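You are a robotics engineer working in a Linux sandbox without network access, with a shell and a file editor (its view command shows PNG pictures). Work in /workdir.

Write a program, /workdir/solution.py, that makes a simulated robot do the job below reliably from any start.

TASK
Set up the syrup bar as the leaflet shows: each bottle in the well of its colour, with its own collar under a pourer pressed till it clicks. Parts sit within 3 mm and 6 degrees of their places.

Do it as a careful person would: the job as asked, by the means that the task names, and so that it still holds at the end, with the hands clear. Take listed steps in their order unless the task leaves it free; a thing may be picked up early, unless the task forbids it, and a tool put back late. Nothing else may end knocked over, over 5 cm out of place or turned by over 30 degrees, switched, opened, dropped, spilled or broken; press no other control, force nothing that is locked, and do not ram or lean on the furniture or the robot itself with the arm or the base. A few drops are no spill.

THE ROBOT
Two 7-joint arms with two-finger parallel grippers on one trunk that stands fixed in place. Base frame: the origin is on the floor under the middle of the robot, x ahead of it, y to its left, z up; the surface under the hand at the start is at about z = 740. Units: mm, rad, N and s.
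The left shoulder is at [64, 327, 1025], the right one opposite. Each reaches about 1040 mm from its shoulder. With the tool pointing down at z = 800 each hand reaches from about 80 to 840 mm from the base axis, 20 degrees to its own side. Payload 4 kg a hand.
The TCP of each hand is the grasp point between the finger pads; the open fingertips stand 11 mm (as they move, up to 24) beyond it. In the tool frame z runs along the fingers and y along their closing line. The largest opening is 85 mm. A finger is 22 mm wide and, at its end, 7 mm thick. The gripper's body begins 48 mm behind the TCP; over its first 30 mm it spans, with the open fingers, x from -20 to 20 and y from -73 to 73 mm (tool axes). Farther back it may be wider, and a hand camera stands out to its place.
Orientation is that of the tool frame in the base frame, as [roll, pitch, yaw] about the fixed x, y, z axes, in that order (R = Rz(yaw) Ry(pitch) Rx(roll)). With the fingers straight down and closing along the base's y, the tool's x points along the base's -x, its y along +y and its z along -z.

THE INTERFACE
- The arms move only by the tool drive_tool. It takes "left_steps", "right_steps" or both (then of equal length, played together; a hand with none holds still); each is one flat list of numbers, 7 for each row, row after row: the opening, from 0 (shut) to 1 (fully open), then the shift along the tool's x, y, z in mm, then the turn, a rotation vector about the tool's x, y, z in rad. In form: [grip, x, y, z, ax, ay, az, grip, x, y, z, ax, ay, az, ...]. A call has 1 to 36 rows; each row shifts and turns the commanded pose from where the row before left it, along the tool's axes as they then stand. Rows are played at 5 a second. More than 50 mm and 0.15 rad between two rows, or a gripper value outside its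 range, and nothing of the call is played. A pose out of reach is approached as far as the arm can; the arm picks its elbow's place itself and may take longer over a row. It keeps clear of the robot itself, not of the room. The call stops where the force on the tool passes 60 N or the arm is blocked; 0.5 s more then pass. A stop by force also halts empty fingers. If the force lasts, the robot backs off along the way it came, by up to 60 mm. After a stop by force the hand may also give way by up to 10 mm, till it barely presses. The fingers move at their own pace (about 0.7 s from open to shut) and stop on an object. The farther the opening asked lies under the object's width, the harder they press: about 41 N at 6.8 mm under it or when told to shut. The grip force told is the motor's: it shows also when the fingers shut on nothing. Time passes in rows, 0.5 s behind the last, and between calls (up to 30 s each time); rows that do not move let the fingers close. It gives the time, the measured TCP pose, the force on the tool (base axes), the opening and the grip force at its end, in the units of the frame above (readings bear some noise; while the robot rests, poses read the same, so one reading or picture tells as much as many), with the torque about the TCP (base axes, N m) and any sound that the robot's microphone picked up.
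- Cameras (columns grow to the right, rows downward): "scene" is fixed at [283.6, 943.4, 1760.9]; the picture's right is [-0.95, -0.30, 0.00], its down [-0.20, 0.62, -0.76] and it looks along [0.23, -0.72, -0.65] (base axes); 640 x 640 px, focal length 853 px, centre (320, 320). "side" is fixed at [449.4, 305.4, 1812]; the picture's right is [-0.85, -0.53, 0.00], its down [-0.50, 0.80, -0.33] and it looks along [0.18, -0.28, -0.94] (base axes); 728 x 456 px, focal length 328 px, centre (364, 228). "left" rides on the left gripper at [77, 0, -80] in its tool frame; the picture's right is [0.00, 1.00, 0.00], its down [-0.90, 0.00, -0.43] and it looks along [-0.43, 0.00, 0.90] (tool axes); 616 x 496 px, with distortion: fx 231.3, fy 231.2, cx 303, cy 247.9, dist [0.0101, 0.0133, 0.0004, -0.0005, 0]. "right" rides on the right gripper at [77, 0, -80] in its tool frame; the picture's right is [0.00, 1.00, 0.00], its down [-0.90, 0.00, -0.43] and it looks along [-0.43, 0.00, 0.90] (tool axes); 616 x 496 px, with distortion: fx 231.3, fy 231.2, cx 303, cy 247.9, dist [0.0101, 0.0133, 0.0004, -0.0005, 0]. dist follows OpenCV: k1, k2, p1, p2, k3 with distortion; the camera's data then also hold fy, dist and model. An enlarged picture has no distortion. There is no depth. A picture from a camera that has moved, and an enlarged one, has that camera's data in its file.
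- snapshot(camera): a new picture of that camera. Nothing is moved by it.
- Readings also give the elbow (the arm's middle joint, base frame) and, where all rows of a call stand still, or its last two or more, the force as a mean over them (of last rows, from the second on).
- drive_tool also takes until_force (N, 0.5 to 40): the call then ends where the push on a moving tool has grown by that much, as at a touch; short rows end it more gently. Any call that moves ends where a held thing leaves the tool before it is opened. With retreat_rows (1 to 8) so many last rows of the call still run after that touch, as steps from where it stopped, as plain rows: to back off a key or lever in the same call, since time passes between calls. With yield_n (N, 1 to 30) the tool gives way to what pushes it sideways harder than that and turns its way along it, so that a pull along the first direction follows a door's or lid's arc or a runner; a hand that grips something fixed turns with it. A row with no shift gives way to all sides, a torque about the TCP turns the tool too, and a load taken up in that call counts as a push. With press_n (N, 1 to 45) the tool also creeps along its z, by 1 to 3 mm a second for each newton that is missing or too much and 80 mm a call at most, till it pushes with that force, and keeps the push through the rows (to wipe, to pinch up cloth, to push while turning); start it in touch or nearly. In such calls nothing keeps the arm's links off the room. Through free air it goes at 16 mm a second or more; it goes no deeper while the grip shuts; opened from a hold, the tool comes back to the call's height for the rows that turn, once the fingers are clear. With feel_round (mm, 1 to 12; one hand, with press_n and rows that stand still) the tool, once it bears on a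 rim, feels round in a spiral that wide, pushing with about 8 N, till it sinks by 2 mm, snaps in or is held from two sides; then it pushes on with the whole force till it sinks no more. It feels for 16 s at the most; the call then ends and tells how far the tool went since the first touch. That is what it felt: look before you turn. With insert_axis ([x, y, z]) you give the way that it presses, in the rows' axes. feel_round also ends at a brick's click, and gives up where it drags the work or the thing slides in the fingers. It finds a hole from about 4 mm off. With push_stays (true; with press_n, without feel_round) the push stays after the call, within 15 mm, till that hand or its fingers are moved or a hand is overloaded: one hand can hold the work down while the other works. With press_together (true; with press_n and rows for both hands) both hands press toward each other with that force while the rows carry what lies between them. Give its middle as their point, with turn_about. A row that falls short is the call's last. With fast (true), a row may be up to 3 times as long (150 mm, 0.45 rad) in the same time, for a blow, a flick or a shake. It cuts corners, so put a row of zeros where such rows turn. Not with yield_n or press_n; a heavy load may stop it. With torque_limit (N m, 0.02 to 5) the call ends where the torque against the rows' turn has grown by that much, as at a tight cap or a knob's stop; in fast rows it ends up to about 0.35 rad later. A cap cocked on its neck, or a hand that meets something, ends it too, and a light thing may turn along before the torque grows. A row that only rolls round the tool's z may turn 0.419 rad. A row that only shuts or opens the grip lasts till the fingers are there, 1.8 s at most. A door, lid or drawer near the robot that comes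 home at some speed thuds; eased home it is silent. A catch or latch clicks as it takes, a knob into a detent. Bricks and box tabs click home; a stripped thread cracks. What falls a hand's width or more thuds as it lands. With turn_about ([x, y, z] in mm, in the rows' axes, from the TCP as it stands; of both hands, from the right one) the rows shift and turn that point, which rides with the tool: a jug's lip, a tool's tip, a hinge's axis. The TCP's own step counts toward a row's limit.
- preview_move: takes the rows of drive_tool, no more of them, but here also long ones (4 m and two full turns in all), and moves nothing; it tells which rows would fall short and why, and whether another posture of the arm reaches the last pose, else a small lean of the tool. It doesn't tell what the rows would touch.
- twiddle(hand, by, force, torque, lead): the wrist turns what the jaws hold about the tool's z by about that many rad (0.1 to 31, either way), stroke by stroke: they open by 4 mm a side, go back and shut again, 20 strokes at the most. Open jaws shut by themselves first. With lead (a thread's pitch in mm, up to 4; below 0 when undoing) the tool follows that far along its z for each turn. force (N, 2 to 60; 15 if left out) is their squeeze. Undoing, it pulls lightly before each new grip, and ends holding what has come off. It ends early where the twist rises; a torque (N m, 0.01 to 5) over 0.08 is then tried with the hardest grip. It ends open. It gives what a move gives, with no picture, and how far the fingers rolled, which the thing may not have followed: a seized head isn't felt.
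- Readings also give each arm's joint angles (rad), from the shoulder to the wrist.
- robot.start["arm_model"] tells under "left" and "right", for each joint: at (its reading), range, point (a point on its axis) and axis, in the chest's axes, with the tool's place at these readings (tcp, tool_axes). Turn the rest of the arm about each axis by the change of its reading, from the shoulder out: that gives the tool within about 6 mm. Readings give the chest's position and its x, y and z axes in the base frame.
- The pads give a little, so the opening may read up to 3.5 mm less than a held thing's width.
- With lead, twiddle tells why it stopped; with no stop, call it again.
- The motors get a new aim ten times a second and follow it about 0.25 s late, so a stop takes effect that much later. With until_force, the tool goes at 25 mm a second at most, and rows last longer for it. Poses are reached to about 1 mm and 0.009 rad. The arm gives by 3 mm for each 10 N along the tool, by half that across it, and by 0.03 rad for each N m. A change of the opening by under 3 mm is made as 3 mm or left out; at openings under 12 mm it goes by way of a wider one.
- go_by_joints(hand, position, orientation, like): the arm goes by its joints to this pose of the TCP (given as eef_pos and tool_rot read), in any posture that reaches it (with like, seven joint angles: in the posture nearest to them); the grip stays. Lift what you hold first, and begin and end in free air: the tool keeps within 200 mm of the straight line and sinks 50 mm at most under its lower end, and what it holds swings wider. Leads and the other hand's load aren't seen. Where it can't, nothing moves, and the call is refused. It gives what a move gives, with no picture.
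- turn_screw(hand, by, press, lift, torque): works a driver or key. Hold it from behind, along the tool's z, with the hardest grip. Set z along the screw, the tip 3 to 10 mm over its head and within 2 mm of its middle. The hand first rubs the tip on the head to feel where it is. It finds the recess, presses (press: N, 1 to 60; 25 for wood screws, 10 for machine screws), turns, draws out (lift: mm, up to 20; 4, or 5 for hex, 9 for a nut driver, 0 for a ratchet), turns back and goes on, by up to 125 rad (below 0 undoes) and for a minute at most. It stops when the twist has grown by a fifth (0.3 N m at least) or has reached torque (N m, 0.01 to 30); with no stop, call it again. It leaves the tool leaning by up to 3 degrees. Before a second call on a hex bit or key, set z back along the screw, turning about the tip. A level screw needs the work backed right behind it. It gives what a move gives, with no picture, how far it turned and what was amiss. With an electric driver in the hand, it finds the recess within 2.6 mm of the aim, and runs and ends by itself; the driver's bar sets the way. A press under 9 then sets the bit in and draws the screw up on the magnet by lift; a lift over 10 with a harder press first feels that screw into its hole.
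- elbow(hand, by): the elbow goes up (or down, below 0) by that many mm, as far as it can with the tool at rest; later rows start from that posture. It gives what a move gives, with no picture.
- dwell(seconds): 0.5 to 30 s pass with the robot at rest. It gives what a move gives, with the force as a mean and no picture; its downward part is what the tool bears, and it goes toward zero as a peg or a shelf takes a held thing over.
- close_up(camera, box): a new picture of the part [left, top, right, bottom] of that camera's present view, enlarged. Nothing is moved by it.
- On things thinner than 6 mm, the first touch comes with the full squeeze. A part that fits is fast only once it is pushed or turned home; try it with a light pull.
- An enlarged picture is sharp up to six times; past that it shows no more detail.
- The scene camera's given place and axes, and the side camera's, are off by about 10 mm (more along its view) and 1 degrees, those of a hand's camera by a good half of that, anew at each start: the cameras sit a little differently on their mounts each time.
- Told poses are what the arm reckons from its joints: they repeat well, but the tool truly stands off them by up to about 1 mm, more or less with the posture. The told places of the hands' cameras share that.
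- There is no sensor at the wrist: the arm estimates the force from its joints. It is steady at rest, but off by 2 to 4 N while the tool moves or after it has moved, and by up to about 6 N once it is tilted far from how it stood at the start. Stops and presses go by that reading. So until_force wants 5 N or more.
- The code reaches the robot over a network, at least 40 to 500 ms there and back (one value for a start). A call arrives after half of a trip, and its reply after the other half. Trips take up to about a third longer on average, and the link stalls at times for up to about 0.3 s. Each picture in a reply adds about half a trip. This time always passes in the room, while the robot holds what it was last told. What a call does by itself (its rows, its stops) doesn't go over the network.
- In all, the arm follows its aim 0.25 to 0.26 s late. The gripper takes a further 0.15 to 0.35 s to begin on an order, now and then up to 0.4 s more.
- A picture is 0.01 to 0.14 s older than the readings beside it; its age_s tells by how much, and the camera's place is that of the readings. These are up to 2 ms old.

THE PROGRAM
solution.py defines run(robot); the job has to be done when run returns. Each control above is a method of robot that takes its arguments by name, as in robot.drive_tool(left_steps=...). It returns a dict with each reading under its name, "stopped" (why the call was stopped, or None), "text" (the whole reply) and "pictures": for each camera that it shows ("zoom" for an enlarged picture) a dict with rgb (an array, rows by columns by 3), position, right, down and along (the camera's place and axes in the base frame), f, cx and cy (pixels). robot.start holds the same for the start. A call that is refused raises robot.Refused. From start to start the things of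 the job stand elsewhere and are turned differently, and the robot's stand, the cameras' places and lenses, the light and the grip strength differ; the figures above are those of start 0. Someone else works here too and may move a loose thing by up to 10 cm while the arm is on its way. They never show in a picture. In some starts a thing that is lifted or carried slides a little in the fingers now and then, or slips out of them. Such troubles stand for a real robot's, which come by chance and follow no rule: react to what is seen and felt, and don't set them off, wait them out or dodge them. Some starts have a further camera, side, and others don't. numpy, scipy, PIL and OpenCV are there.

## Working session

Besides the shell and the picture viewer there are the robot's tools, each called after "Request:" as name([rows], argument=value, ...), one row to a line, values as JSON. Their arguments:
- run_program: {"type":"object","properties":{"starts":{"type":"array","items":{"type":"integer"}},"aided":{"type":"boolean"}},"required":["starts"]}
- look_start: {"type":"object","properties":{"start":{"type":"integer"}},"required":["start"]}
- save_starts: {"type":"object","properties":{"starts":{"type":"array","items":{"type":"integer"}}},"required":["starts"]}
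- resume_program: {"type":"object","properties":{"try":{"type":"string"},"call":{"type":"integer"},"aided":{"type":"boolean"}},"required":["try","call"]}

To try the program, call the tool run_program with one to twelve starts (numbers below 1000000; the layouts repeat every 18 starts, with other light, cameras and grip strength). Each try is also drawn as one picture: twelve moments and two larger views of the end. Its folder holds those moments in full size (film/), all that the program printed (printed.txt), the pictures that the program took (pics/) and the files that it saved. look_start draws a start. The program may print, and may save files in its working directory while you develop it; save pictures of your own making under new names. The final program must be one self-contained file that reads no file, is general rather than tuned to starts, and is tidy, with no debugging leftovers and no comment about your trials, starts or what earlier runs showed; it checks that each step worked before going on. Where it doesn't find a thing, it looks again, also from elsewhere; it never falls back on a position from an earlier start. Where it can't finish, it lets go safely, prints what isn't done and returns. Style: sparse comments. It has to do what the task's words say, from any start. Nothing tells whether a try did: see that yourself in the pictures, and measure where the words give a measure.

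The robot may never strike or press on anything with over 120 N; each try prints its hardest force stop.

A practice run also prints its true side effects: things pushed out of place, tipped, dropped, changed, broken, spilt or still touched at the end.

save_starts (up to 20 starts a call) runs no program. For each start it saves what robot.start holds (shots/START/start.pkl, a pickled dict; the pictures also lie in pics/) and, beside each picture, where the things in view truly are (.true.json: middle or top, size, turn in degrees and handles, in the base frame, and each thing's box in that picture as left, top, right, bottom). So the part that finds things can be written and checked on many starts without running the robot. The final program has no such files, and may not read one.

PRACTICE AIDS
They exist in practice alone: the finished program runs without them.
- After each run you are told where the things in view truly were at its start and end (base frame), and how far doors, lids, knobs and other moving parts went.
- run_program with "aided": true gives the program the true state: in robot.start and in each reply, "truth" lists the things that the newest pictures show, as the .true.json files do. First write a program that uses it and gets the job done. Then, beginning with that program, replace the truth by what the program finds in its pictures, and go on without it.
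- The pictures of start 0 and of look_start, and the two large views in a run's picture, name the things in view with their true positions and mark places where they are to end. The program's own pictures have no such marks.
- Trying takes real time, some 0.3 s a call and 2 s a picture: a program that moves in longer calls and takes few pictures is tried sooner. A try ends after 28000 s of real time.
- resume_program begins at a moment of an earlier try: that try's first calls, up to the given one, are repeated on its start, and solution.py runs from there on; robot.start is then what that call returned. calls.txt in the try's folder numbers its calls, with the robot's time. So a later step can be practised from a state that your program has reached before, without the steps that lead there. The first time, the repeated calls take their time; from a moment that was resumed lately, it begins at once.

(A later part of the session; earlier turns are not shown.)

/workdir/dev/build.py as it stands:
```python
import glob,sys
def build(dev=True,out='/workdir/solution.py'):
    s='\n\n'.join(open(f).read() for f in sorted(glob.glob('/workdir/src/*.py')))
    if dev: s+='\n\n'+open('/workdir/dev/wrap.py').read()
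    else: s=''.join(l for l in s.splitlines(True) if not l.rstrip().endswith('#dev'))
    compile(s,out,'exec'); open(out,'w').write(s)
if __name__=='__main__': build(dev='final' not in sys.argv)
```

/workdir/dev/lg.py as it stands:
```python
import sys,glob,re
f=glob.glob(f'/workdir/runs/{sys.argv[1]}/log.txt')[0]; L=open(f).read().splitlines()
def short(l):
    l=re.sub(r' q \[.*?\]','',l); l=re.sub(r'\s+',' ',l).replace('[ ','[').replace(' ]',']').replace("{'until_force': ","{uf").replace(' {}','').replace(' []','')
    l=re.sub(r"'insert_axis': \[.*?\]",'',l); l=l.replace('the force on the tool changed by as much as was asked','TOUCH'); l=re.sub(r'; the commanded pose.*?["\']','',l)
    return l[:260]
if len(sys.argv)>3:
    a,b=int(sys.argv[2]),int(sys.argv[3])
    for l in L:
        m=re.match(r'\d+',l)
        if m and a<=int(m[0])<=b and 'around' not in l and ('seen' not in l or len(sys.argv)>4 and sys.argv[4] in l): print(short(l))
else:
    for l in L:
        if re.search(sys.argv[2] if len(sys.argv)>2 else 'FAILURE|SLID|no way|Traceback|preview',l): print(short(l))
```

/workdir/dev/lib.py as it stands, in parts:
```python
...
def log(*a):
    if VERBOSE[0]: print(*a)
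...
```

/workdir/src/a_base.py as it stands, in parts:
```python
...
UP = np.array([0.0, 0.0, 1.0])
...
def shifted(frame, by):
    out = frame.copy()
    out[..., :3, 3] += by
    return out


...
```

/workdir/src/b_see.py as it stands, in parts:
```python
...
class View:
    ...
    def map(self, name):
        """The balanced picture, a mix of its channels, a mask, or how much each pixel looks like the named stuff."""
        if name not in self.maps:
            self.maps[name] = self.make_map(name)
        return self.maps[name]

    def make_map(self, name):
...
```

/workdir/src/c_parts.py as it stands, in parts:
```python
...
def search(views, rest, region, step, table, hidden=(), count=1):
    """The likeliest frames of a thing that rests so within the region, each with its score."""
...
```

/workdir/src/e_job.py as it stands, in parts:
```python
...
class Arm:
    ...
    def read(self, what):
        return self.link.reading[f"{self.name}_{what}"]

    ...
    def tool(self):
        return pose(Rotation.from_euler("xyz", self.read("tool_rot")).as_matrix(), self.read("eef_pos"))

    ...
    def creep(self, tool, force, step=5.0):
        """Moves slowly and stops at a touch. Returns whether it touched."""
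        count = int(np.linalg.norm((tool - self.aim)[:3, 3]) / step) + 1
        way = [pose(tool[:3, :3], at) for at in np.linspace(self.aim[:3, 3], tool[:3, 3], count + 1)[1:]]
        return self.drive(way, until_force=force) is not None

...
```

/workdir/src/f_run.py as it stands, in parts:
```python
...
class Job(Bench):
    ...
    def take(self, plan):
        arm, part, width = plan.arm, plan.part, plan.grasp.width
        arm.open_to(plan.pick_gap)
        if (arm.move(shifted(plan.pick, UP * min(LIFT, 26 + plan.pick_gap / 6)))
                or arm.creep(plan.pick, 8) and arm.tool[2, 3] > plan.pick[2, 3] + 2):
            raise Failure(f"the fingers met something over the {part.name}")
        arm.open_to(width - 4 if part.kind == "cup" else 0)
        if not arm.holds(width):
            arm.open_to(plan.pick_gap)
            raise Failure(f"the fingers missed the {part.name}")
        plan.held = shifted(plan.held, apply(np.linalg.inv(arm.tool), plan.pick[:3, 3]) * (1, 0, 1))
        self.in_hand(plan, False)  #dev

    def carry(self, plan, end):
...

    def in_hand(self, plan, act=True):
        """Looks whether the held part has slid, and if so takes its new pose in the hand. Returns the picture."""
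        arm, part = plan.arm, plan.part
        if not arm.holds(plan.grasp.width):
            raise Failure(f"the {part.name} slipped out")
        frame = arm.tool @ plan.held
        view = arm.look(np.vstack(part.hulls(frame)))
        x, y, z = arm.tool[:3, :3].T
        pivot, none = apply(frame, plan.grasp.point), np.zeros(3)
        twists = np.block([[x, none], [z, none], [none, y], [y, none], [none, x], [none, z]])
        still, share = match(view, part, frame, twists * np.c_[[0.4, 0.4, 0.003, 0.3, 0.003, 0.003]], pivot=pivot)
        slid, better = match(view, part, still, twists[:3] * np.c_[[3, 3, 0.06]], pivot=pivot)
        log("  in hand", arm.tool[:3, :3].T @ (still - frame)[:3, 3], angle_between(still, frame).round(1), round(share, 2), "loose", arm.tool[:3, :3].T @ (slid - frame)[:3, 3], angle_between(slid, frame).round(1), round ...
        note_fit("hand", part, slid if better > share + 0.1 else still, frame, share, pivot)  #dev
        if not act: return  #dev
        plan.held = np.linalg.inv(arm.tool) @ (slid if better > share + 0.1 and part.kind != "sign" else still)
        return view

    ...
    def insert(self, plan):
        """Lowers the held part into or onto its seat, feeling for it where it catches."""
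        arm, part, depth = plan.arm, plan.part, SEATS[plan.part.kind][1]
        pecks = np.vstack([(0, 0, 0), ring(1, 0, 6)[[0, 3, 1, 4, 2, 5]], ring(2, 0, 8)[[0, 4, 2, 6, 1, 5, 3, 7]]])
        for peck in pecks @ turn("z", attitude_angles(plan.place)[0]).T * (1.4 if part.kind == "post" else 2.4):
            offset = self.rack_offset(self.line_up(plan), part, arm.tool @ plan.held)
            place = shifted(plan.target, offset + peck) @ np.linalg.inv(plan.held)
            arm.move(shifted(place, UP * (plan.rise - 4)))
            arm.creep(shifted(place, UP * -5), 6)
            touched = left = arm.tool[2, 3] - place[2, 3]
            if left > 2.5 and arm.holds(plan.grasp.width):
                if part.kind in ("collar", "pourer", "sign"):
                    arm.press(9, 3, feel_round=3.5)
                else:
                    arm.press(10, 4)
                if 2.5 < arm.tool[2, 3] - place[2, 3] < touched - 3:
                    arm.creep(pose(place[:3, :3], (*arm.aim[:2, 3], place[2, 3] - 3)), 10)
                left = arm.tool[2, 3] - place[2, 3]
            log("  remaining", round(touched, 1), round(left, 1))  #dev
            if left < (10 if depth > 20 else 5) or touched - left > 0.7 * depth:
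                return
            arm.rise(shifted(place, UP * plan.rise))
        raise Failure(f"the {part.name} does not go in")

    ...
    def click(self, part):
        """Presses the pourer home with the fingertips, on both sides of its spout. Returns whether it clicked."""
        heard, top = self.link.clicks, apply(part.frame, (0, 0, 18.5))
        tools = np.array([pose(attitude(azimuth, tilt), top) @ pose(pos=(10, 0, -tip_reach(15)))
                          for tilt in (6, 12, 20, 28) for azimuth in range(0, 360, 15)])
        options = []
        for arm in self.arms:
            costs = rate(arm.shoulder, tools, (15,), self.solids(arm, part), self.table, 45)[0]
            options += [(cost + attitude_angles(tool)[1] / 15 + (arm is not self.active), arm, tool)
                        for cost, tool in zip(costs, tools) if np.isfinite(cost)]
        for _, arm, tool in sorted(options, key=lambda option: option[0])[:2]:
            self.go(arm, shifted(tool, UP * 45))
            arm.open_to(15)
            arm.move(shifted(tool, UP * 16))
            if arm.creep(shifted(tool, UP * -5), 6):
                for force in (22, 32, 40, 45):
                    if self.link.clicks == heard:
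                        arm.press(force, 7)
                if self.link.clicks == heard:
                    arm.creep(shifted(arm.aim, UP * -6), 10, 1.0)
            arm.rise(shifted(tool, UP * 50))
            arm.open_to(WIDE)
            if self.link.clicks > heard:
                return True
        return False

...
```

```bash
cd /workdir/dev; python3 lg.py 016_start6 610 740 | cut -c1-210 | grep -v "seen\|leaflet\|block"
```

```text
610 right 10 {uf6} at [731.8 92.3 964.1] [23.9 28. 0.1] err [0.2 -0.1 31.8] F [0.1, -0.3, 0.6] gap 13.9 ["stopped in row 5 (right hand): TOUCHs line, as far along as t"]
611 right 4 {'press_n': 10, } at [732. 92.3 953.] [23.9 28. 0.1] err [0.2 0. -11.1] F [-0.7, -0.5, 3.1] gap 13.9
612 right 4 {uf10} at [732.2 92.2 937.4] [23.9 28.1 0.2] err [0.2 -0.1 3.1] F [-0.6, -0.1, 5.0] gap 13.9
612 remaining 26.8 0.1
613 right 2 at [731.9 92.2 934.7] [23.9 27.8 -0.2] err [-0.3 0. -2.7] F [-1.0, 0.5, 0.9] gap 26.5
614 right 4 at [731.4 92.4 976.8] [24. 27.8 -0.2] err [-0.5 0.2 0.1] F [-2.4, 0.2, 1.4] gap 26.5
615 right 3 at [731. 92. 997.4] [23.9 27.8 -0.2] err [-0.4 -0.1 0.1] F [-0.6, 1.6, 0.9] gap 26.5
616 right 2 at [731.1 91.5 997.] [24. 28. 0.3] err [-0.2 -0.6 -0.3] F [-1.6, 0.2, 2.5] gap 85.3
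617 confirm post [0.3 0.4 0.2] 0.2 0.98
617 rack offset [0.1 0.3] 1.0
617 == checkpoint 1044.9
617 plan sign right 4.63 relay pick [684.6 -374.4 789.] [3. 0. -0.] 26.0 place [420. -40. 789.] [0. 0. -0.] 20.0
619 right 19 at [686.1 -374.3 918.6] [2.9 -0. 0.1] err [1.5 0.1 -1.4] F [-1.5, -0.5, 1.7] gap 85.3
622 right 5 at [685.2 -374.1 847.4] [2.9 -0. 0.] err [0.6 0.3 -1.6] F [-2.2, 0.5, 1.8] gap 85.3
623 inspect sign [-0.6 -0.5 0.] 0.2 0.89 colour 1 at [683.9 -374.9 740.]
624 right 2 at [685.4 -374.1 847.9] [2.9 -0. 0.1] err [0.7 0.3 -0.7] F [-2.1, 0.6, 1.9] gap 26.5
625 right 3 at [684.3 -374.7 818.7] [2.9 -0. 0.1] err [0.4 0.2 -0.6] F [-2.7, -0.2, 0.1] gap 26.5
626 right 7 {uf8} at [684.8 -374.5 788.2] [2.9 -0. 0.1] err [0.9 0.4 -0.8] F [-2.7, -0.6, 0.5] gap 26.5
627 right 2 at [684.9 -374.6 788.6] [2.9 -0. 0.1] err [0.7 0.2 -0.2] F [-2.8, -0.7, 0.5] gap 0.0
628 right 2 at [684.9 -374.5 788.6] [2.9 -0. 0.1] err [0.6 0.2 -0.1] F [-2.8, -0.6, 0.4] gap 25.8
628 FAILURE the fingers missed the sign
629 right 5 at [684.7 -374.6 868.9] [2.9 -0. 0.1] err [-0.2 -0.1 0.3] F [-2.8, 0.9, 0.3] gap 25.8
630 right 2 at [684.7 -374.8 868.4] [2.9 -0. 0.1] err [-0.1 -0.3 -0.3] F [-2.7, 0.8, 0.3] gap 84.7
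632 right 16 at [330. -439.4 1130.2] [0.1 15.2 -0.1] err [0. 0.6 0.2] F [-1.5, -0.6, -0.2] gap 84.7
635 right 8 at [550. -490.4 1139.6] [-0.1 19.8 0.1] err [0. -0.4 -0.4] F [-1.9, 0.3, -0.7] gap 84.7
638 right 13 at [330.6 -109.9 1129.8] [-0.1 15. -0.2] err [0.6 0.1 -0.2] F [-0.2, -0.7, -0.2] gap 84.7
641 right 11 at [651.2 -170.5 1079.6] [14.8 30.2 0.2] err [1.2 -0.5 -0.4] F [-2.0, 0.2, 1.1] gap 84.7
644 right 15 at [605.1 -180.6 999.5] [100. 20.2 0.1] err [0.2 -0.8 -0.5] F [-0.5, 1.1, 2.0] gap 84.7
647 right 27 at [584.8 -130.5 999.4] [-69.9 8.2 -0.] err [-0.1 -0.7 -0.6] F [-0.4, 0.2, 0.1] gap 84.7
650 right 13 at [685. -375.8 951.6] [0. 14.8 0.1] err [0.1 -0.9 0.2] F [-0.5, -0.1, -1.6] gap 84.7
654 right 20 at [658.2 -420.1 944.7] [-119.9 -0.1 0.1] err [0.3 -0. 0.3] F [-0.9, 3.3, -0.5] gap 84.7
658 right 18 at [400.1 -489.7 1129.7] [-14.9 12.1 0.2] err [0.1 0.3 -0.3] F [0.5, 1.3, 1.9] gap 84.7
660 left 6 at [328.8 399.7 1129.9] [0.2 15.2 -0.1] err [-1.2 -0.3 -0.1] F [0.9, 0.5, 0.2] gap 85.3
663 left 8 at [550.1 449.4 1140.6] [-0.3 20. 0.1] err [0.1 -0.6 0.6] F [0.9, -1.1, -0.5] gap 85.3
666 left 13 at [328.9 69.4 1128.9] [-0. 15.5 0.1] err [-1.1 -0.6 -1.1] F [1.6, -1.3, -1.6] gap 85.3
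669 left 11 at [649.7 130.1 1079.8] [-15. 29.9 -0.] err [-0.3 0.1 -0.2] F [1.0, 0.3, -1.2] gap 85.3
672 left 15 at [604.8 40.6 1000.] [-99.9 20. 0.1] err [-0.1 0.4 0.] F [0.9, -0.6, 0.1] gap 85.3
675 left 27 at [584.8 -9.3 999.5] [70.1 8. -0.1] err [-0.1 0.5 -0.5] F [1.7, -1.9, -0.6] gap 85.3
676 == checkpoint 1130.6
676 plan sign left 3.13 direct pick [599.7 -313.6 787.3] [1. 57. -0.] 26.0 place [735.6 -0.4 983.3] [-90. 57. -0.] 20.0
678 left 16 at [598.8 -314.2 919.3] [0.9 57. -0.] err [-0.9 -0.6 -0.7] F [3.5, -0.2, 0.4] gap 85.3
681 left 5 at [599.1 -313.5 846.5] [0.9 57. -0.] err [-0.6 0.1 -0.8] F [1.9, -0.4, 0.2] gap 85.3
682 inspect sign [1.2 0.7 0.] 0.1 0.87 colour 1 at [650.5 -312.1 740.]
683 left 2 at [599.2 -313.6 847.] [0.9 57. -0.] err [-0.3 -0. -0.1] F [1.9, -0.4, 0.2] gap 26.5
684 left 3 at [600.5 -313.2 817.4] [0.9 57. -0.] err [-0.3 -0.2 -0.2] F [2.7, -0.8, -0.2] gap 26.5
685 left 7 {uf8} at [602. -313. 788.6] [0.8 56.8 -0.] err [1.2 -0. 1.3] F [2.0, -0.4, 2.9] gap 26.5
686 left 2 at [601.9 -313.3 788.3] [0.7 56.6 0.2] err [0.8 -0.3 0.7] F [2.0, -1.0, 2.8] gap 8.2
687 in hand [0.2 -0.1 0.2] 0.2 0.8 loose [0.7 -0.1 2.5] 1.0 0.84 
688 left 4 at [600.4 -313.3 828.4] [1.4 57.2 -0.] err [-0.4 -0.3 -0.9] F [2.4, -0.4, -0.7] gap 8.2
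689 left 31 at [735.3 -1.9 1016.6] [-89.8 56.9 -0.] err [-0.3 -0.4 -0.7] F [-0.4, 2.1, -3.0] gap 8.2
690 in hand [-0.2 -0.2 0.1] 0.1 0.45 loose [-3.5 -0.2 -1.] 3.7 0.84 SLID
690 rack offset [-0.1 0.] 1.0
691 left 2 at [735.2 -2. 1013.2] [-89.8 56.9 -0.] err [-0.2 -0.5 -0.2] F [-0.1, 2.0, -2.9] gap 8.2
692 left 7 {uf6} at [735.1 -1.2 990.4] [-90.3 58. 0.5] err [-0.3 0.3 11.] F [-1.0, 1.9, -1.2] gap 8.2 ["stopped in row 7 (left hand): TOUCHs line, as far along as th"]
693 left 3 {'press_n': 9, , 'feel_round': 3.5} at [737.3 -2.2 990.5] [-90.5 57.5 0.3] err [2.2 -1. 0.1] F [0.0, 1.6, 5.7] gap 8.2 ['the left tool went since the first touch: [2.1, -0.4, 0.2]']
693 remaining 6.0 6.1
694 left 3 at [735.1 -1.4 1011.3] [-90. 56.7 0.1] err [-0.3 0.1 -6.1] F [0.5, 1.8, -3.1] gap 8.2
695 left 2 at [735.2 -1.5 1017.5] [-89.9 56.8 0.] err [-0.2 -0. 0.1] F [1.0, 2.2, -3.1] gap 8.2
696 in hand [-0.2 0.1 0.] 0.2 0.58 loose [-2.5 0.1 0.3] 1.3 0.81 SLID
696 rack offset [-0. 0.] 1.0
697 left 2 at [735.5 -4.4 1014.] [-89.4 57.1 -0.2] err [0.1 -0.5 0.4] F [0.4, 3.2, -3.1] gap 8.2
698 left 7 {uf6} at [735.7 -4.5 990.3] [-89.6 57.5 -0.] err [0.3 -0.6 10.7] F [-0.5, 1.6, -1.6] gap 8.2 ["stopped in row 7 (left hand): TOUCHs line, as far along as th"]
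699 left 3 {'press_n': 9, , 'feel_round': 3.5} at [737.5 -6.8 990.5] [-90.2 57.5 0.4] err [1.8 -2.3 0.2] F [0.3, 2.8, 6.9] gap 8.2 ['the left tool went since the first touch: [1.8, -1.9, 0.1]']
699 remaining 5.7 5.9
700 left 3 at [734.9 -3.5 1010.9] [-89.8 56.7 -0.1] err [-0.5 0.4 -6.7] F [0.6, 1.2, -3.0] gap 8.2
701 left 2 at [735.5 -4.5 1017.1] [-89.7 57.1 -0.4] err [0.1 -0.6 -0.5] F [0.8, 1.3, -2.6] gap 8.2
702 in hand [-0.4 -0. 0.1] 0.1 0.62 loose [-2.3 -0. -0.4] 1.2 0.81 SLID
702 rack offset [0.3 -0.] 1.0
703 left 2 at [735.5 0.5 1014.] [-89.8 57.3 0.] err [-0.1 -0.3 0.1] F [0.3, 1.7, -2.1] gap 8.2
704 left 7 {uf6} at [735.5 -0.1 990.2] [-89.9 57.5 0.3] err [-0.1 -0.9 10.3] F [0.5, 0.9, -1.7] gap 8.2 ["stopped in row 7 (left hand): TOUCHs line, as far along as th"]
705 left 3 {'press_n': 9, , 'feel_round': 3.5} at [734.4 -0.6 990.] [-90.4 57.8 0.3] err [-1.1 -0.5 -0.2] F [-0.3, 1.0, 5.9] gap 8.2 ['the left tool went since the first touch: [-1.3, -0.7, -0.1]']
705 remaining 5.3 5.1
706 left 3 at [735.3 0.7 1011.4] [-88.9 56.6 -0.3] err [-0.3 -0.1 -6.5] F [0.7, 0.9, -2.5] gap 8.2
707 left 2 at [735.8 1. 1017.4] [-89.8 57.5 0.1] err [0.2 0.2 -0.5] F [-0.6, 2.0, -2.8] gap 8.2
708 in hand [-0.4 -0.3 -0.1] 0.1 0.59 loose [-2.6 -0.3 -0.4] 1.3 0.8 SLID
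708 rack offset [0.1 -0.] 1.0
709 left 2 at [737.4 -3. 1014.] [-89.8 57.5 0.2] err [0. 0. -0.2] F [-1.2, 0.8, -2.7] gap 8.2
710 left 7 {uf6} at [737.7 -3. 990.2] [-90.4 57.9 0.4] err [0.3 0. 10.] F [-0.2, 1.5, -1.7] gap 8.2 ["stopped in row 7 (left hand): TOUCHs line, as far along as th"]
711 left 3 {'press_n': 9, , 'feel_round': 3.5} at [738.5 -4.4 990.2] [-90.3 57.7 0.4] err [0.8 -1.4 0.] F [-1.3, 0.9, 4.6] gap 8.2 ['the left tool went since the first touch: [0.8, -1.2, 0.1]']
711 remaining 5.0 5.0
712 left 3 at [738. -3.5 1011.5] [-89.8 56.8 -0.3] err [0.6 -0.5 -6.7] F [0.3, 1.0, -3.7] gap 8.2
713 left 2 at [736.8 -3.5 1018.9] [-89.9 57.5 0.3] err [-0.6 -0.5 0.7] F [-0.8, 0.9, -3.2] gap 8.2
714 in hand [-0.4 0. -0.] 0.2 0.66 loose [-1.5 0. -0.6] 1.2 0.82 SLID
714 rack offset [-0.3 0.] 1.0
715 left 2 at [732.2 -0.7 1014.4] [-89.8 57.5 0.3] err [-0.5 -0. 0.1] F [0.2, 2.0, -3.2] gap 8.2
716 left 7 {uf6} at [732.7 -1.4 990.1] [-89.9 57.8 0.3] err [-0. -0.7 9.8] F [-0.8, 2.6, -1.1] gap 8.2 ["stopped in row 7 (left hand): TOUCHs line, as far along as th"]
717 left 3 {'press_n': 9, , 'feel_round': 3.5} at [733.9 -1.7 989.9] [-90.4 58.1 0.4] err [1.2 -0.3 -0.2] F [0.9, 1.9, 5.5] gap 8.2 ['the left tool went since the first touch: [1.3, -0.9, -0.1]']
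717 remaining 4.8 4.6
718 left 2 at [734.2 -1.8 989.9] [-90.4 58.1 0.4] err [0.3 -0.1 0.] F [0.6, 2.0, -2.1] gap 20.1
719 left 4 at [733.9 -1.6 1025.2] [-89.9 57.8 -0.] err [-0.3 0.2 -6.7] F [0.2, 1.2, -2.6] gap 20.1
720 left 2 at [734.2 -2.9 1032.2] [-90.4 58.1 0.4] err [0. -1.1 0.3] F [-0.9, 0.5, -2.6] gap 20.1
721 left 2 at [735.5 -1.3 1043.4] [-90. 56.9 0.2] err [-0.1 -0.9 0.1] F [-0.1, 1.9, -2.3] gap 20.1
722 left 2 at [735.5 -1.3 1043.3] [-90. 56.9 0.2] err [-0.1 -0.6 -0.] F [-0.2, 1.8, -2.2] gap 85.3
724 left 14 at [690.1 -33.6 1120.3] [-20.1 30. 0.3] err [0.2 -0.1 -0.7] F [1.4, -1.9, -0.7] gap 85.3
725 confirm sign [-0.3 0.9 0.4] 0.0 0.84
726 left 4 at [690. -32.8 1162.1] [-20.1 30. 0.3] err [-0.1 0.8 -0.2] F [1.1, -1.9, -1.6] gap 85.3
727 left 2 at [689.6 -33.2 1162.2] [-20.1 30.1 0.3] err [-0.5 0.2 -0.] F [0.9, -1.5, -1.0] gap 85.3
729 left 17 at [400.8 490.7 1130.1] [14.8 12.1 0.] err [0.8 0.7 0.1] F [1.2, -2.2, 0.5] gap 85.3
```

```bash
cd /workdir/dev; cat t9.py; cat ev.py; for s in 015_start2 015_start3 015_start4 016_start1 016_start6 016_start7 016_start8 016_start9 016_start11 016_start14; do echo == $s; python3 - <<E
import glob,re
L=open(glob.glob('/workdir/runs/$s/log.txt')[0]).read().splitlines()
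on=False
for l in L:
    if ' plan ' in l: on='plan sign' in l
    if on and re.search('plan|in hand|remaining|confirm',l): print(re.sub(r'\s+',' ',l)[:170])
E
done
```

```text
from lib import *
from ev import true_mid
for name in sys.argv[1:]:
    r=Run(name); ref=None; out=[]
    for call,kind,colour,F,what,start,share,pivot in r.state['fits']:
        if what=='inspect': ref=None
        if what!='hand': continue
        m=r.state['views'][r.calls.index(call)]
        tt=[t for t in r.state['truth'].get(call,[]) if t['name'].endswith(kind) and (not colour or t['name'].startswith(colour))]
        mid=apply(start,[0,0,true_mid(kind)]); tt=[t for t in tt if np.linalg.norm(mid-t['centre'])<40]
        if not tt: continue
        t=tt[0]; loc=apply(np.linalg.inv(m['tool']),t['centre']); dt=t['tilt']-np.degrees(np.arccos(np.clip(start[2,2],-1,1)))
        if ref is None: ref=loc; continue
        d=m['tool'][:3,:3]@(loc-ref)
        if np.linalg.norm(d)>1.6 or abs(dt)>1.5: out.append(f'{call} {kind} {d.round(0)} dtilt {dt:.0f}')
    print(name,out)
from lib import *
def true_mid(kind): return {'bottle':74,'collar':6,'pourer':24,'cup':60,'post':104,'sign':25}[kind]
def compare(r,call,kind,colour,F):
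    tt=[t for t in r.state['truth'].get(call,[]) if t['name'].endswith(kind) and (not colour or t['name'].startswith(colour))]
    mid=apply(F,[0,0,true_mid(kind)])
    if not tt: return None
    t=min(tt,key=lambda t:np.linalg.norm(mid-t['centre']))
    if np.linalg.norm(mid-t['centre'])>30: return None
    return mid-t['centre'],np.degrees(np.arccos(np.clip(F[2,2],-1,1))),t['tilt']
if __name__=='__main__':
  for name in sys.argv[2:]:
    r=Run(name); print('==',name)
    for call,kind,colour,F,what,start,share,pivot in r.state['fits']:
        if what!=sys.argv[1]: continue
        a,b=compare(r,call,kind,colour,F),compare(r,call,kind,colour,start)
        if a is None or b is None: continue
        if max(np.linalg.norm(a[0]),np.linalg.norm(b[0]))>2.2 or max(abs(a[1]-a[2]),abs(b[1]-b[2]))>1.6:
            print(call,kind,round(share,2),'prior err',b[0].round(0),'tilt',round(b[1]),'true',b[2],'| fit err',a[0].round(0),'tilt',round(a[1]))
== 015_start2
692 plan sign right 3.62 direct pick [ 776.3 -337.5 790.7] [16. 35. -0.] 26.0 place [735.6 -57.4 986.7] [90. 35. -0.] 20.0
703 in hand [ 0.2 -0.1 0. ] 0.1 0.86 loose [ 1.5 -0.1 0.6] 0.1 0.87 
706 in hand [ 0.2 -0.2 0.1] 0.1 0.87 loose [-0.7 -0.2 1.9] 1.3 0.89 
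708 remaining -0.0 -0.0
714 confirm sign [ 0.1 0.2 -0. ] 0.0 0.9
== 015_start3
728 plan sign right 3.06 relay pick [ 652. -444.9 790.4] [ -0. -10. -0.] 26.0 place [ 401.7 -160. 790.4] [ 0. -10. -0.] 20.0
739 in hand [-0.1 -0.1 0.1] 0.1 0.95 loose [ 2.5 -0.1 -0.3] 0.1 0.98 
742 in hand [0.1 0.2 0.3] 0.2 0.96 loose [-0.2 0.2 1.3] 0.2 0.98 
747 plan sign right 1.85 direct pick [ 408.3 -160. 790.1] [ 0. -42. -0.] 26.0 place [ 735.7 -158.7 986.1] [-90. -42. -0.] 20.0
758 in hand [0.5 0.7 0.9] 0.4 0.53 loose [-4.3 0.7 0.9] 1.9 0.85 SLID
761 in hand [ 0.8 -0.8 0.6] 0.4 0.61 loose [10.2 -0.8 -7.5] 15.6 0.65 
763 remaining -1.0 -1.0
768 confirm sign [-0.8 -0.1 -0.3] 0.0 0.84
== 015_start4
517 plan sign right 3.18 relay pick [ 724.8 -338.5 789.1] [ 4. 0. -0.] 26.0 place [420. -40. 789.1] [ 0. 0. -0.] 20.0
528 in hand [0.1 0.1 0.1] 0.2 0.91 loose [0.4 0.1 0.5] 0.4 0.92 
531 in hand [-0.2 -0.1 0.2] 0.1 0.95 loose [-0.5 -0.1 -0.9] 1.0 0.95 
536 plan sign right 2.04 direct pick [428.3 -40. 790.3] [ 0. -42. -0.] 26.0 place [736.3 -58.8 986.3] [-90. -42. -0.] 20.0
547 in hand [-0.2 -0. -0.1] 0.1 0.62 loose [10.9 -0. 1.4] 5.8 0.84 SLID
551 in hand [ 0.3 -0. 0.2] 0.1 0.73 loose [ 5.1 -0. 2.2] 3.6 0.91 SLID
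553 in hand [-0.1 -0.1 -0.1] 0.1 0.88 loose [-0.4 -0.1 -0.1] 1.4 0.91 
606 plan sign right 2.34 direct pick [428.8 -39.1 790.3] [ 0. -42. -0.] 26.0 place [736.3 -58.8 986.3] [-90. -42. -0.] 20.0
619 in hand [0.2 0.5 0.3] 0.4 0.7 loose [ 7.3 0.5 -1.4] 4.1 0.84 SLID
622 in hand [-0.2 -0.1 -0.2] 0.2 0.65 loose [ 7.3 -0.1 1.8] 5.1 0.79 SLID
624 in hand [-0.4 -0.4 -0.2] 0.3 0.78 loose [ 0.4 -0.4 2.7] 2.9 1.0 SLID
626 in hand [0.1 0.1 0.1] 0.1 0.93 loose [-2.5 0.1 1.1] 0.8 0.71 
628 remaining -2.6 -2.6
633 confirm sign [-0.4 -0.1 -0.5] 0.1 0.81
== 016_start1
541 plan sign right 2.17 direct pick [ 793.4 -157.7 787.6] [81. 57. -0.] 26.0 place [735.5 40.8 983.6] [90. 57. -0.] 20.0
552 in hand [ 0.2 -0.1 0.1] 0.1 0.79 loose [ 0.8 -0.1 2.1] 0.8 0.87 
555 in hand [ 0.2 -0. -0. ] 0.1 0.81 loose [-0.4 -0. 1.7] 1.0 0.84 
557 remaining 0.2 0.2
564 confirm sign [-0.1 -0.8 0.1] 0.0 0.87
== 016_start6
617 plan sign right 4.63 relay pick [ 684.6 -374.4 789. ] [ 3. 0. -0.] 26.0 place [420. -40. 789.] [ 0. 0. -0.] 20.0
676 plan sign left 3.13 direct pick [ 599.7 -313.6 787.3] [ 1. 57. -0.] 26.0 place [735.6 -0.4 983.3] [-90. 57. -0.] 20.0
687 in hand [ 0.2 -0.1 0.2] 0.2 0.8 loose [ 0.7 -0.1 2.5] 1.0 0.84 
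690 in hand [-0.2 -0.2 0.1] 0.1 0.45 loose [-3.5 -0.2 -1. ] 3.7 0.84 SLID
693 remaining 6.0 6.1
696 in hand [-0.2 0.1 0. ] 0.2 0.58 loose [-2.5 0.1 0.3] 1.3 0.81 SLID
699 remaining 5.7 5.9
702 in hand [-0.4 -0. 0.1] 0.1 0.62 loose [-2.3 -0. -0.4] 1.2 0.81 SLID
705 remaining 5.3 5.1
708 in hand [-0.4 -0.3 -0.1] 0.1 0.59 loose [-2.6 -0.3 -0.4] 1.3 0.8 SLID
711 remaining 5.0 5.0
714 in hand [-0.4 0. -0. ] 0.2 0.66 loose [-1.5 0. -0.6] 1.2 0.82 SLID
717 remaining 4.8 4.6
725 confirm sign [-0.3 0.9 0.4] 0.0 0.84
== 016_start7
677 plan sign right 4.72 relay pick [ 585.2 -521.5 788.9] [-8. 0. -0.] 26.0 place [420. -60. 788.9] [ 0. 0. -0.] 20.0
688 in hand [ 0. -0.2 0.1] 0.1 0.95 loose [-0. -0.2 0.4] 0.4 0.96 
691 in hand [ 0. -0.3 -0.1] 0.1 0.97 loose [ 0. -0.3 -0.1] 0.4 0.98 
696 plan sign right 3.56 direct pick [428.3 -60. 790.1] [180. 42. -0.] 26.0 place [736.2 -58.5 986.1] [90. 42. -0.] 20.0
707 in hand [0.2 0.1 0.1] 0.1 0.81 loose [-1.9 0.1 2.9] 1.8 0.85 
710 in hand [ 0.3 -0.1 -0. ] 0.1 0.82 loose [-0.5 -0.1 -0. ] 0.9 0.86 
712 remaining 0.1 0.1
719 confirm sign [ 0.1 -0.1 0.3] 0.0 0.86
== 016_start8
539 plan sign right 3.32 direct pick [ 650.7 -591.7 790.9] [ 2. 35. -0.] 26.0 place [ 735.6 -108. 986.9] [90. 35. -0.] 20.0
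550 in hand [ 0.2 -0.3 0.1] 0.1 0.82 loose [ 0.5 -0.3 1.1] 0.4 0.83 
553 in hand [-0.6 -0.2 0.1] 0.2 0.85 loose [-0.9 -0.2 0.7] 0.1 0.86 
556 remaining 2.7 3.0
564 confirm sign [ 0.6 -0.5 0.1] 0.1 0.86
== 016_start9
505 plan sign right 3.99 relay pick [ 705.9 -402. 789.2] [ 6. 0. -0.] 26.0 place [ 420. -100. 789.2] [ 0. 0. -0.] 20.0
516 in hand [ 0.1 0.1 -0. ] 0.1 0.88 loose [2.9 0.1 0.7] 1.0 0.91 
519 in hand [-0.2 0.2 -0.1] 0.2 0.89 loose [-1.1 0.2 -0.8] 0.6 0.9 
524 plan sign right 2.8 direct pick [ 465.9 -100. 791.5] [ 0. -30. -0.] 26.0 place [ 735.5 -145.8 987.5] [-90. -30. -0.] 20.0
535 in hand [ 0.5 -0.1 -0. ] 0.1 0.96 loose [ 0.5 -0.1 -0. ] 0.1 0.96 
538 in hand [ 0.5 -0.1 -0.1] 0.0 0.93 loose [ 0.6 -0.1 -0.1] 0.0 0.93 
540 remaining -0.2 -0.2
547 confirm sign [0.2 0. 0.5] 0.1 0.87
== 016_start11
567 plan sign left 2.15 direct pick [ 467.2 -326.1 787.4] [ 2. 57. -0.] 26.0 place [736.1 9.9 983.4] [-90. 57. -0.] 20.0
574 plan sign left 2.32 direct pick [ 467.5 -326.1 788.9] [ 2. 50. -0.] 26.0 place [736.1 9.5 984.9] [-90. 50. -0.] 20.0
585 in hand [ 0.1 -0.2 0.1] 0.2 0.8 loose [-1.3 -0.2 0.8] 1.1 0.84 
589 in hand [ 0.1 -0.1 0. ] 0.1 0.79 loose [-0.1 -0.1 -0.3] 0.9 0.83 
591 remaining 0.3 0.3
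599 confirm sign [-0.1 0.6 0.2] 0.0 0.86
== 016_start14
586 plan sign right 5.74 relay pick [ 774.8 -323. 790.4] [ 91. -10. -0.] 26.0 place [421.7 -60. 790.4] [ 0. -10. -0.] 20.0
597 in hand [ 0. -0.1 0.2] 0.1 0.95 loose [ 0.7 -0.1 1.1] 0.6 0.98 
601 in hand [-0.2 -0.1 0.2] 0.1 0.93 loose [-1.8 -0.1 1.2] 1.3 0.96 
606 plan sign right 3.57 direct pick [428.3 -60. 790. ] [180. 42. -0.] 26.0 place [736.3 -58. 986. ] [90. 42. -0.] 20.0
617 in hand [-0.1 0. 0.1] 0.1 0.8 loose [-2.5 0. 2.2] 2.1 0.85 
620 in hand [-0.1 -0. -0. ] 0.1 0.81 loose [-1. -0. -0.6] 1.1 0.83 
622 remaining -0.2 -0.2
630 confirm sign [-0.1 0.9 0.5] 0.1 0.83
```

```bash
cd /workdir/dev; cat pv.py; ls /workdir/runs/016_start6* | head; python3 pv.py 3 520 016_start1 564n 016_start6 725n 016_start7 719n 016_start8 564n 016_start9 547n 016_start11 599n 016_start14 630n 015_start2 714n 015_start3 768n
```

```text
from lib import *
cols=int(sys.argv[1]); w=int(sys.argv[2]); ims=[]
for a in sys.argv[3:]:
    if '_' in a: r=Run(a); continue
    prior=a.endswith('p'); c=int(a.rstrip('pn')); v=r.view(c); items=[]
    for call,kind,colour,F,what,start,*_ in r.state.get('fits',[]):
        if call==c and not a.endswith('n'): items=[(Part(kind,colour),start if prior else F)]
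    im=overlay(v,items,hand=not a.endswith('n'))
    im=cv2.resize(im,(w,int(w*500/616)),interpolation=cv2.INTER_AREA); cv2.putText(im,f'{a} f{v.f:.0f}',(3,14),0,.5,(255,255,0),1); ims.append(im)
sheet(ims,cols)
calls.txt
film
film.png
log.txt
pics
printed.txt
solution.py
state.pkl
```

View /workdir/v/m.png

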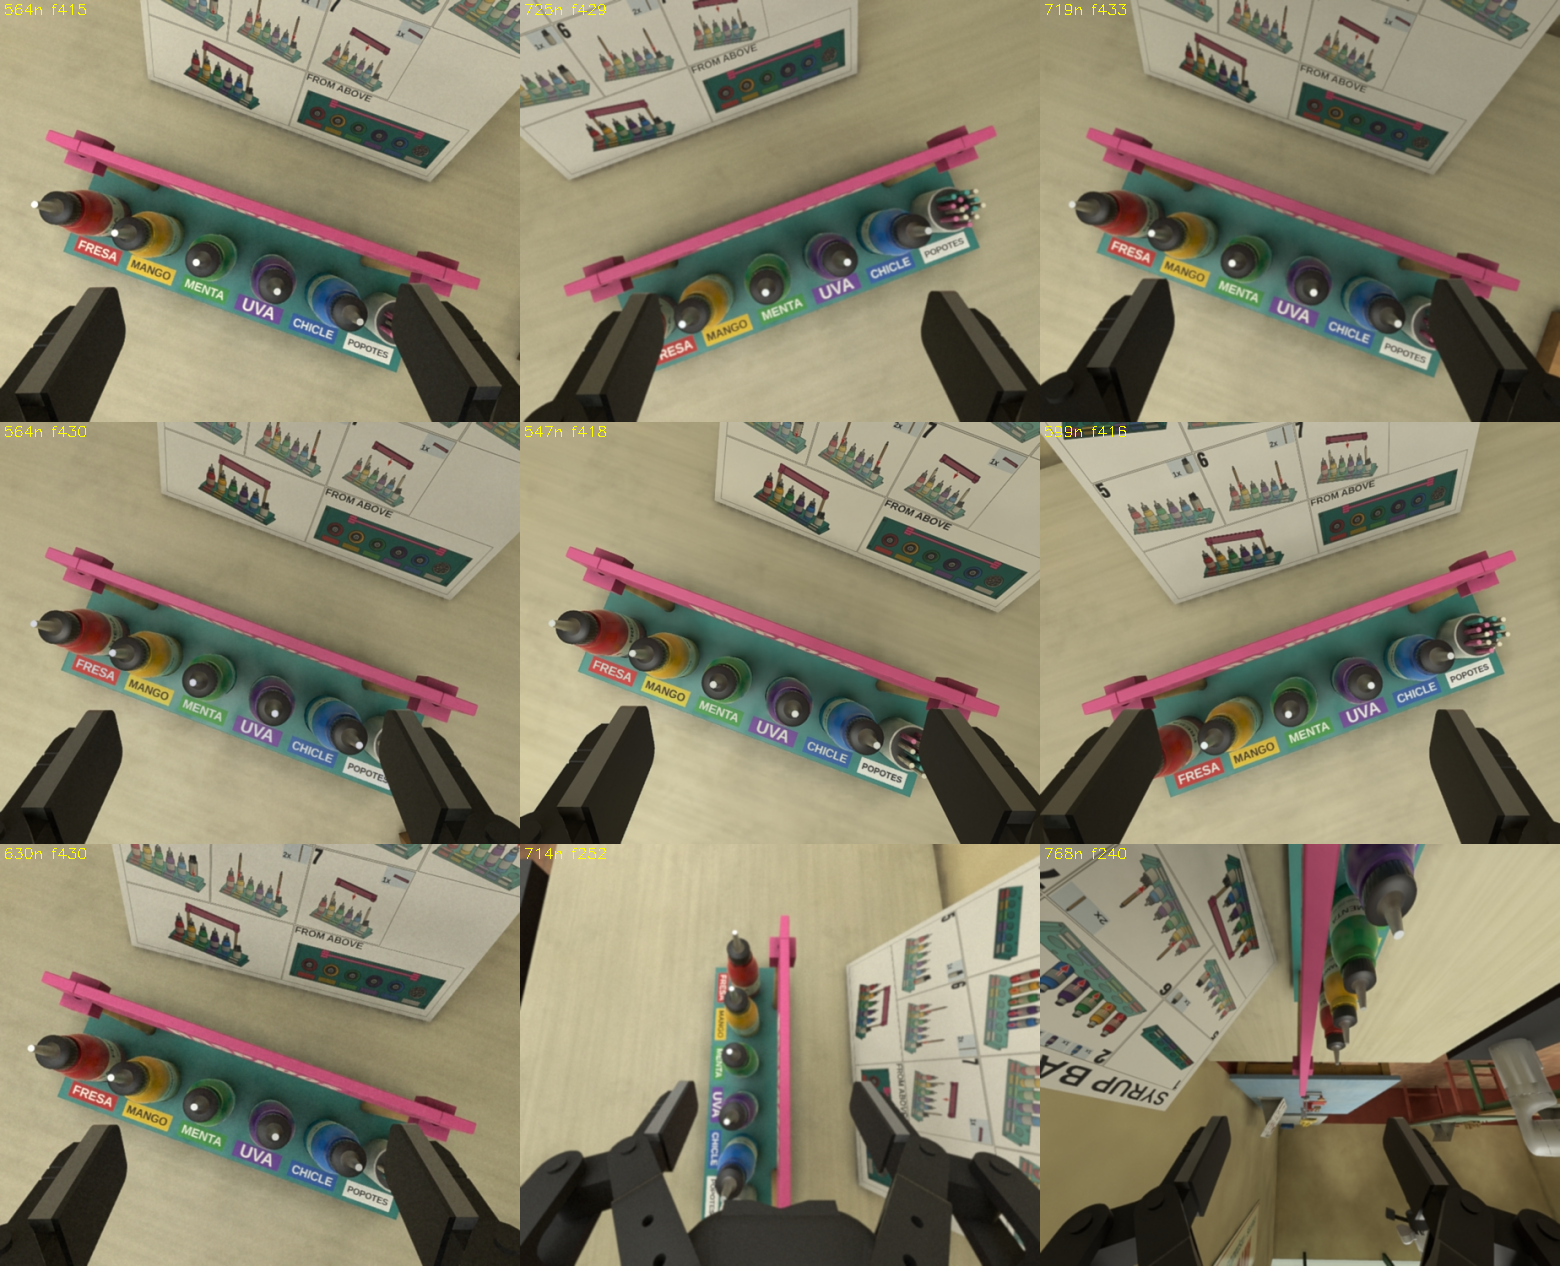

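```bash
cd /workdir; python3 - <<'E'
import re
def sub(f,a,b):
    s=open(f).read(); assert s.count(a)==1,(f,a,s.count(a)); open(f,'w').write(s.replace(a,b))
sub('src/b_see.py','''        if name not in self.maps:
            self.maps[name] = self.make_map(name)
        return self.maps[name]
''','''        image = self.maps.pop(name) if name in self.maps else self.make_map(name)
        self.maps = dict([*self.maps.items()][-7:] + [(name, image)])
        return image
''')
sub('src/f_run.py','''            if arm.creep(shifted(tool, UP * -5), 6):
                for force''','''            arm.creep(shifted(tool, UP * -6), 6)
            if arm.tool[2, 3] > tool[2, 3] - 3.5:
                for force''')
sub('src/f_run.py','''if left < (10 if depth > 20 else 5) or''','''if left < max(5, 0.38 * depth) or''')
sub('src/f_run.py','''        self.in_hand(plan, False)  #dev
''','')
sub('src/f_run.py','''def in_hand(self, plan, act=True):''','''def in_hand(self, plan):''')
sub('src/f_run.py','''        if not act: return  #dev
''','')
E
python3 dev/build.py; cd dev; cat t15.py; python3 t15.py
```

```text
from lib import *
import resource
n=5; R,eyes,vs=calibrated(n); W=[v for v in vs if v.f<250]; W=W[:5]+W[6:11]
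j=Job(FakeRobot(n)); j.rack=R; print(resource.getrusage(0).ru_maxrss/1e3); t0=time.process_time(); j.find_parts(W); print(time.process_time()-t0,resource.getrusage(0).ru_maxrss/1e3, len(W[0].maps))
121.764
15.946485736000001 347.22 8
```

```bash
cd /workdir; python3 - <<'E'
import sys; sys.path.insert(0,'dev')
import build; build.build(False,'/tmp/final.py')
E
awk 'length>120{print FILENAME": "FNR": "length": "$0}' /tmp/final.py; python3 -m pyflakes /tmp/final.py 2>&1 | head; python3 - <<'E'
import re,collections
s=open('/tmp/final.py').read()
names=re.findall(r'^\s*(?:def|class) (\w+)',s,re.M)+[n for l in re.findall(r'^([A-Z_, ]+) =',s,re.M) for n in l.split(', ')]+re.findall(r'self\.(\w+)',s)
for n in sorted(set(names)):
    c=len(re.findall(r'\b'+n+r'\b',s))
    if c<2: print(n,c)
print(len(s.splitlines()))
E
```

```text
/tmp/final.py: 321: 122:             "wood": (0.7, -0.17, -0.7), "teal": (-0.8, 1.0, 0.0), "dark": (-0.15, -0.15, -0.1), "bright": (0.2, 0.2, 0.2)}
/tmp/final.py: 682: 121:         close = np.flatnonzero((low[2] < b[2]) & (low[0] < b[0]) & (high[0] > a[0]) & (low[1] < b[1]) & (high[1] > a[1]))
/tmp/final.py: 967: 124:         self.link.call("go_by_joints", hand=self.name, position=self.rest[:3, 3].tolist(), like=[0, 0.2, 0, 1.7, 0, 0.9, 0],
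/tmp/final.py: 1060: 122:             for grasp, places in self.ends(arm, part, goal, grasps, (12, 7), ABOVE + final * SEATS[part.kind][1]).items():
/tmp/final.py: 1480: 121:             raised = match(view, part, shifted(goal, UP * SEATS[part.kind][1] / 2), np.diag([2, 2, 6, 0.04, 0.04, 0.01]),
/tmp/final.py: 1545: 122:             self.active.rise(shifted(self.active.tool, UP * np.clip(self.table + 200 - self.active.tool[2, 3], LIFT, 80)))
python3.13: No module named pyflakes
1596
```

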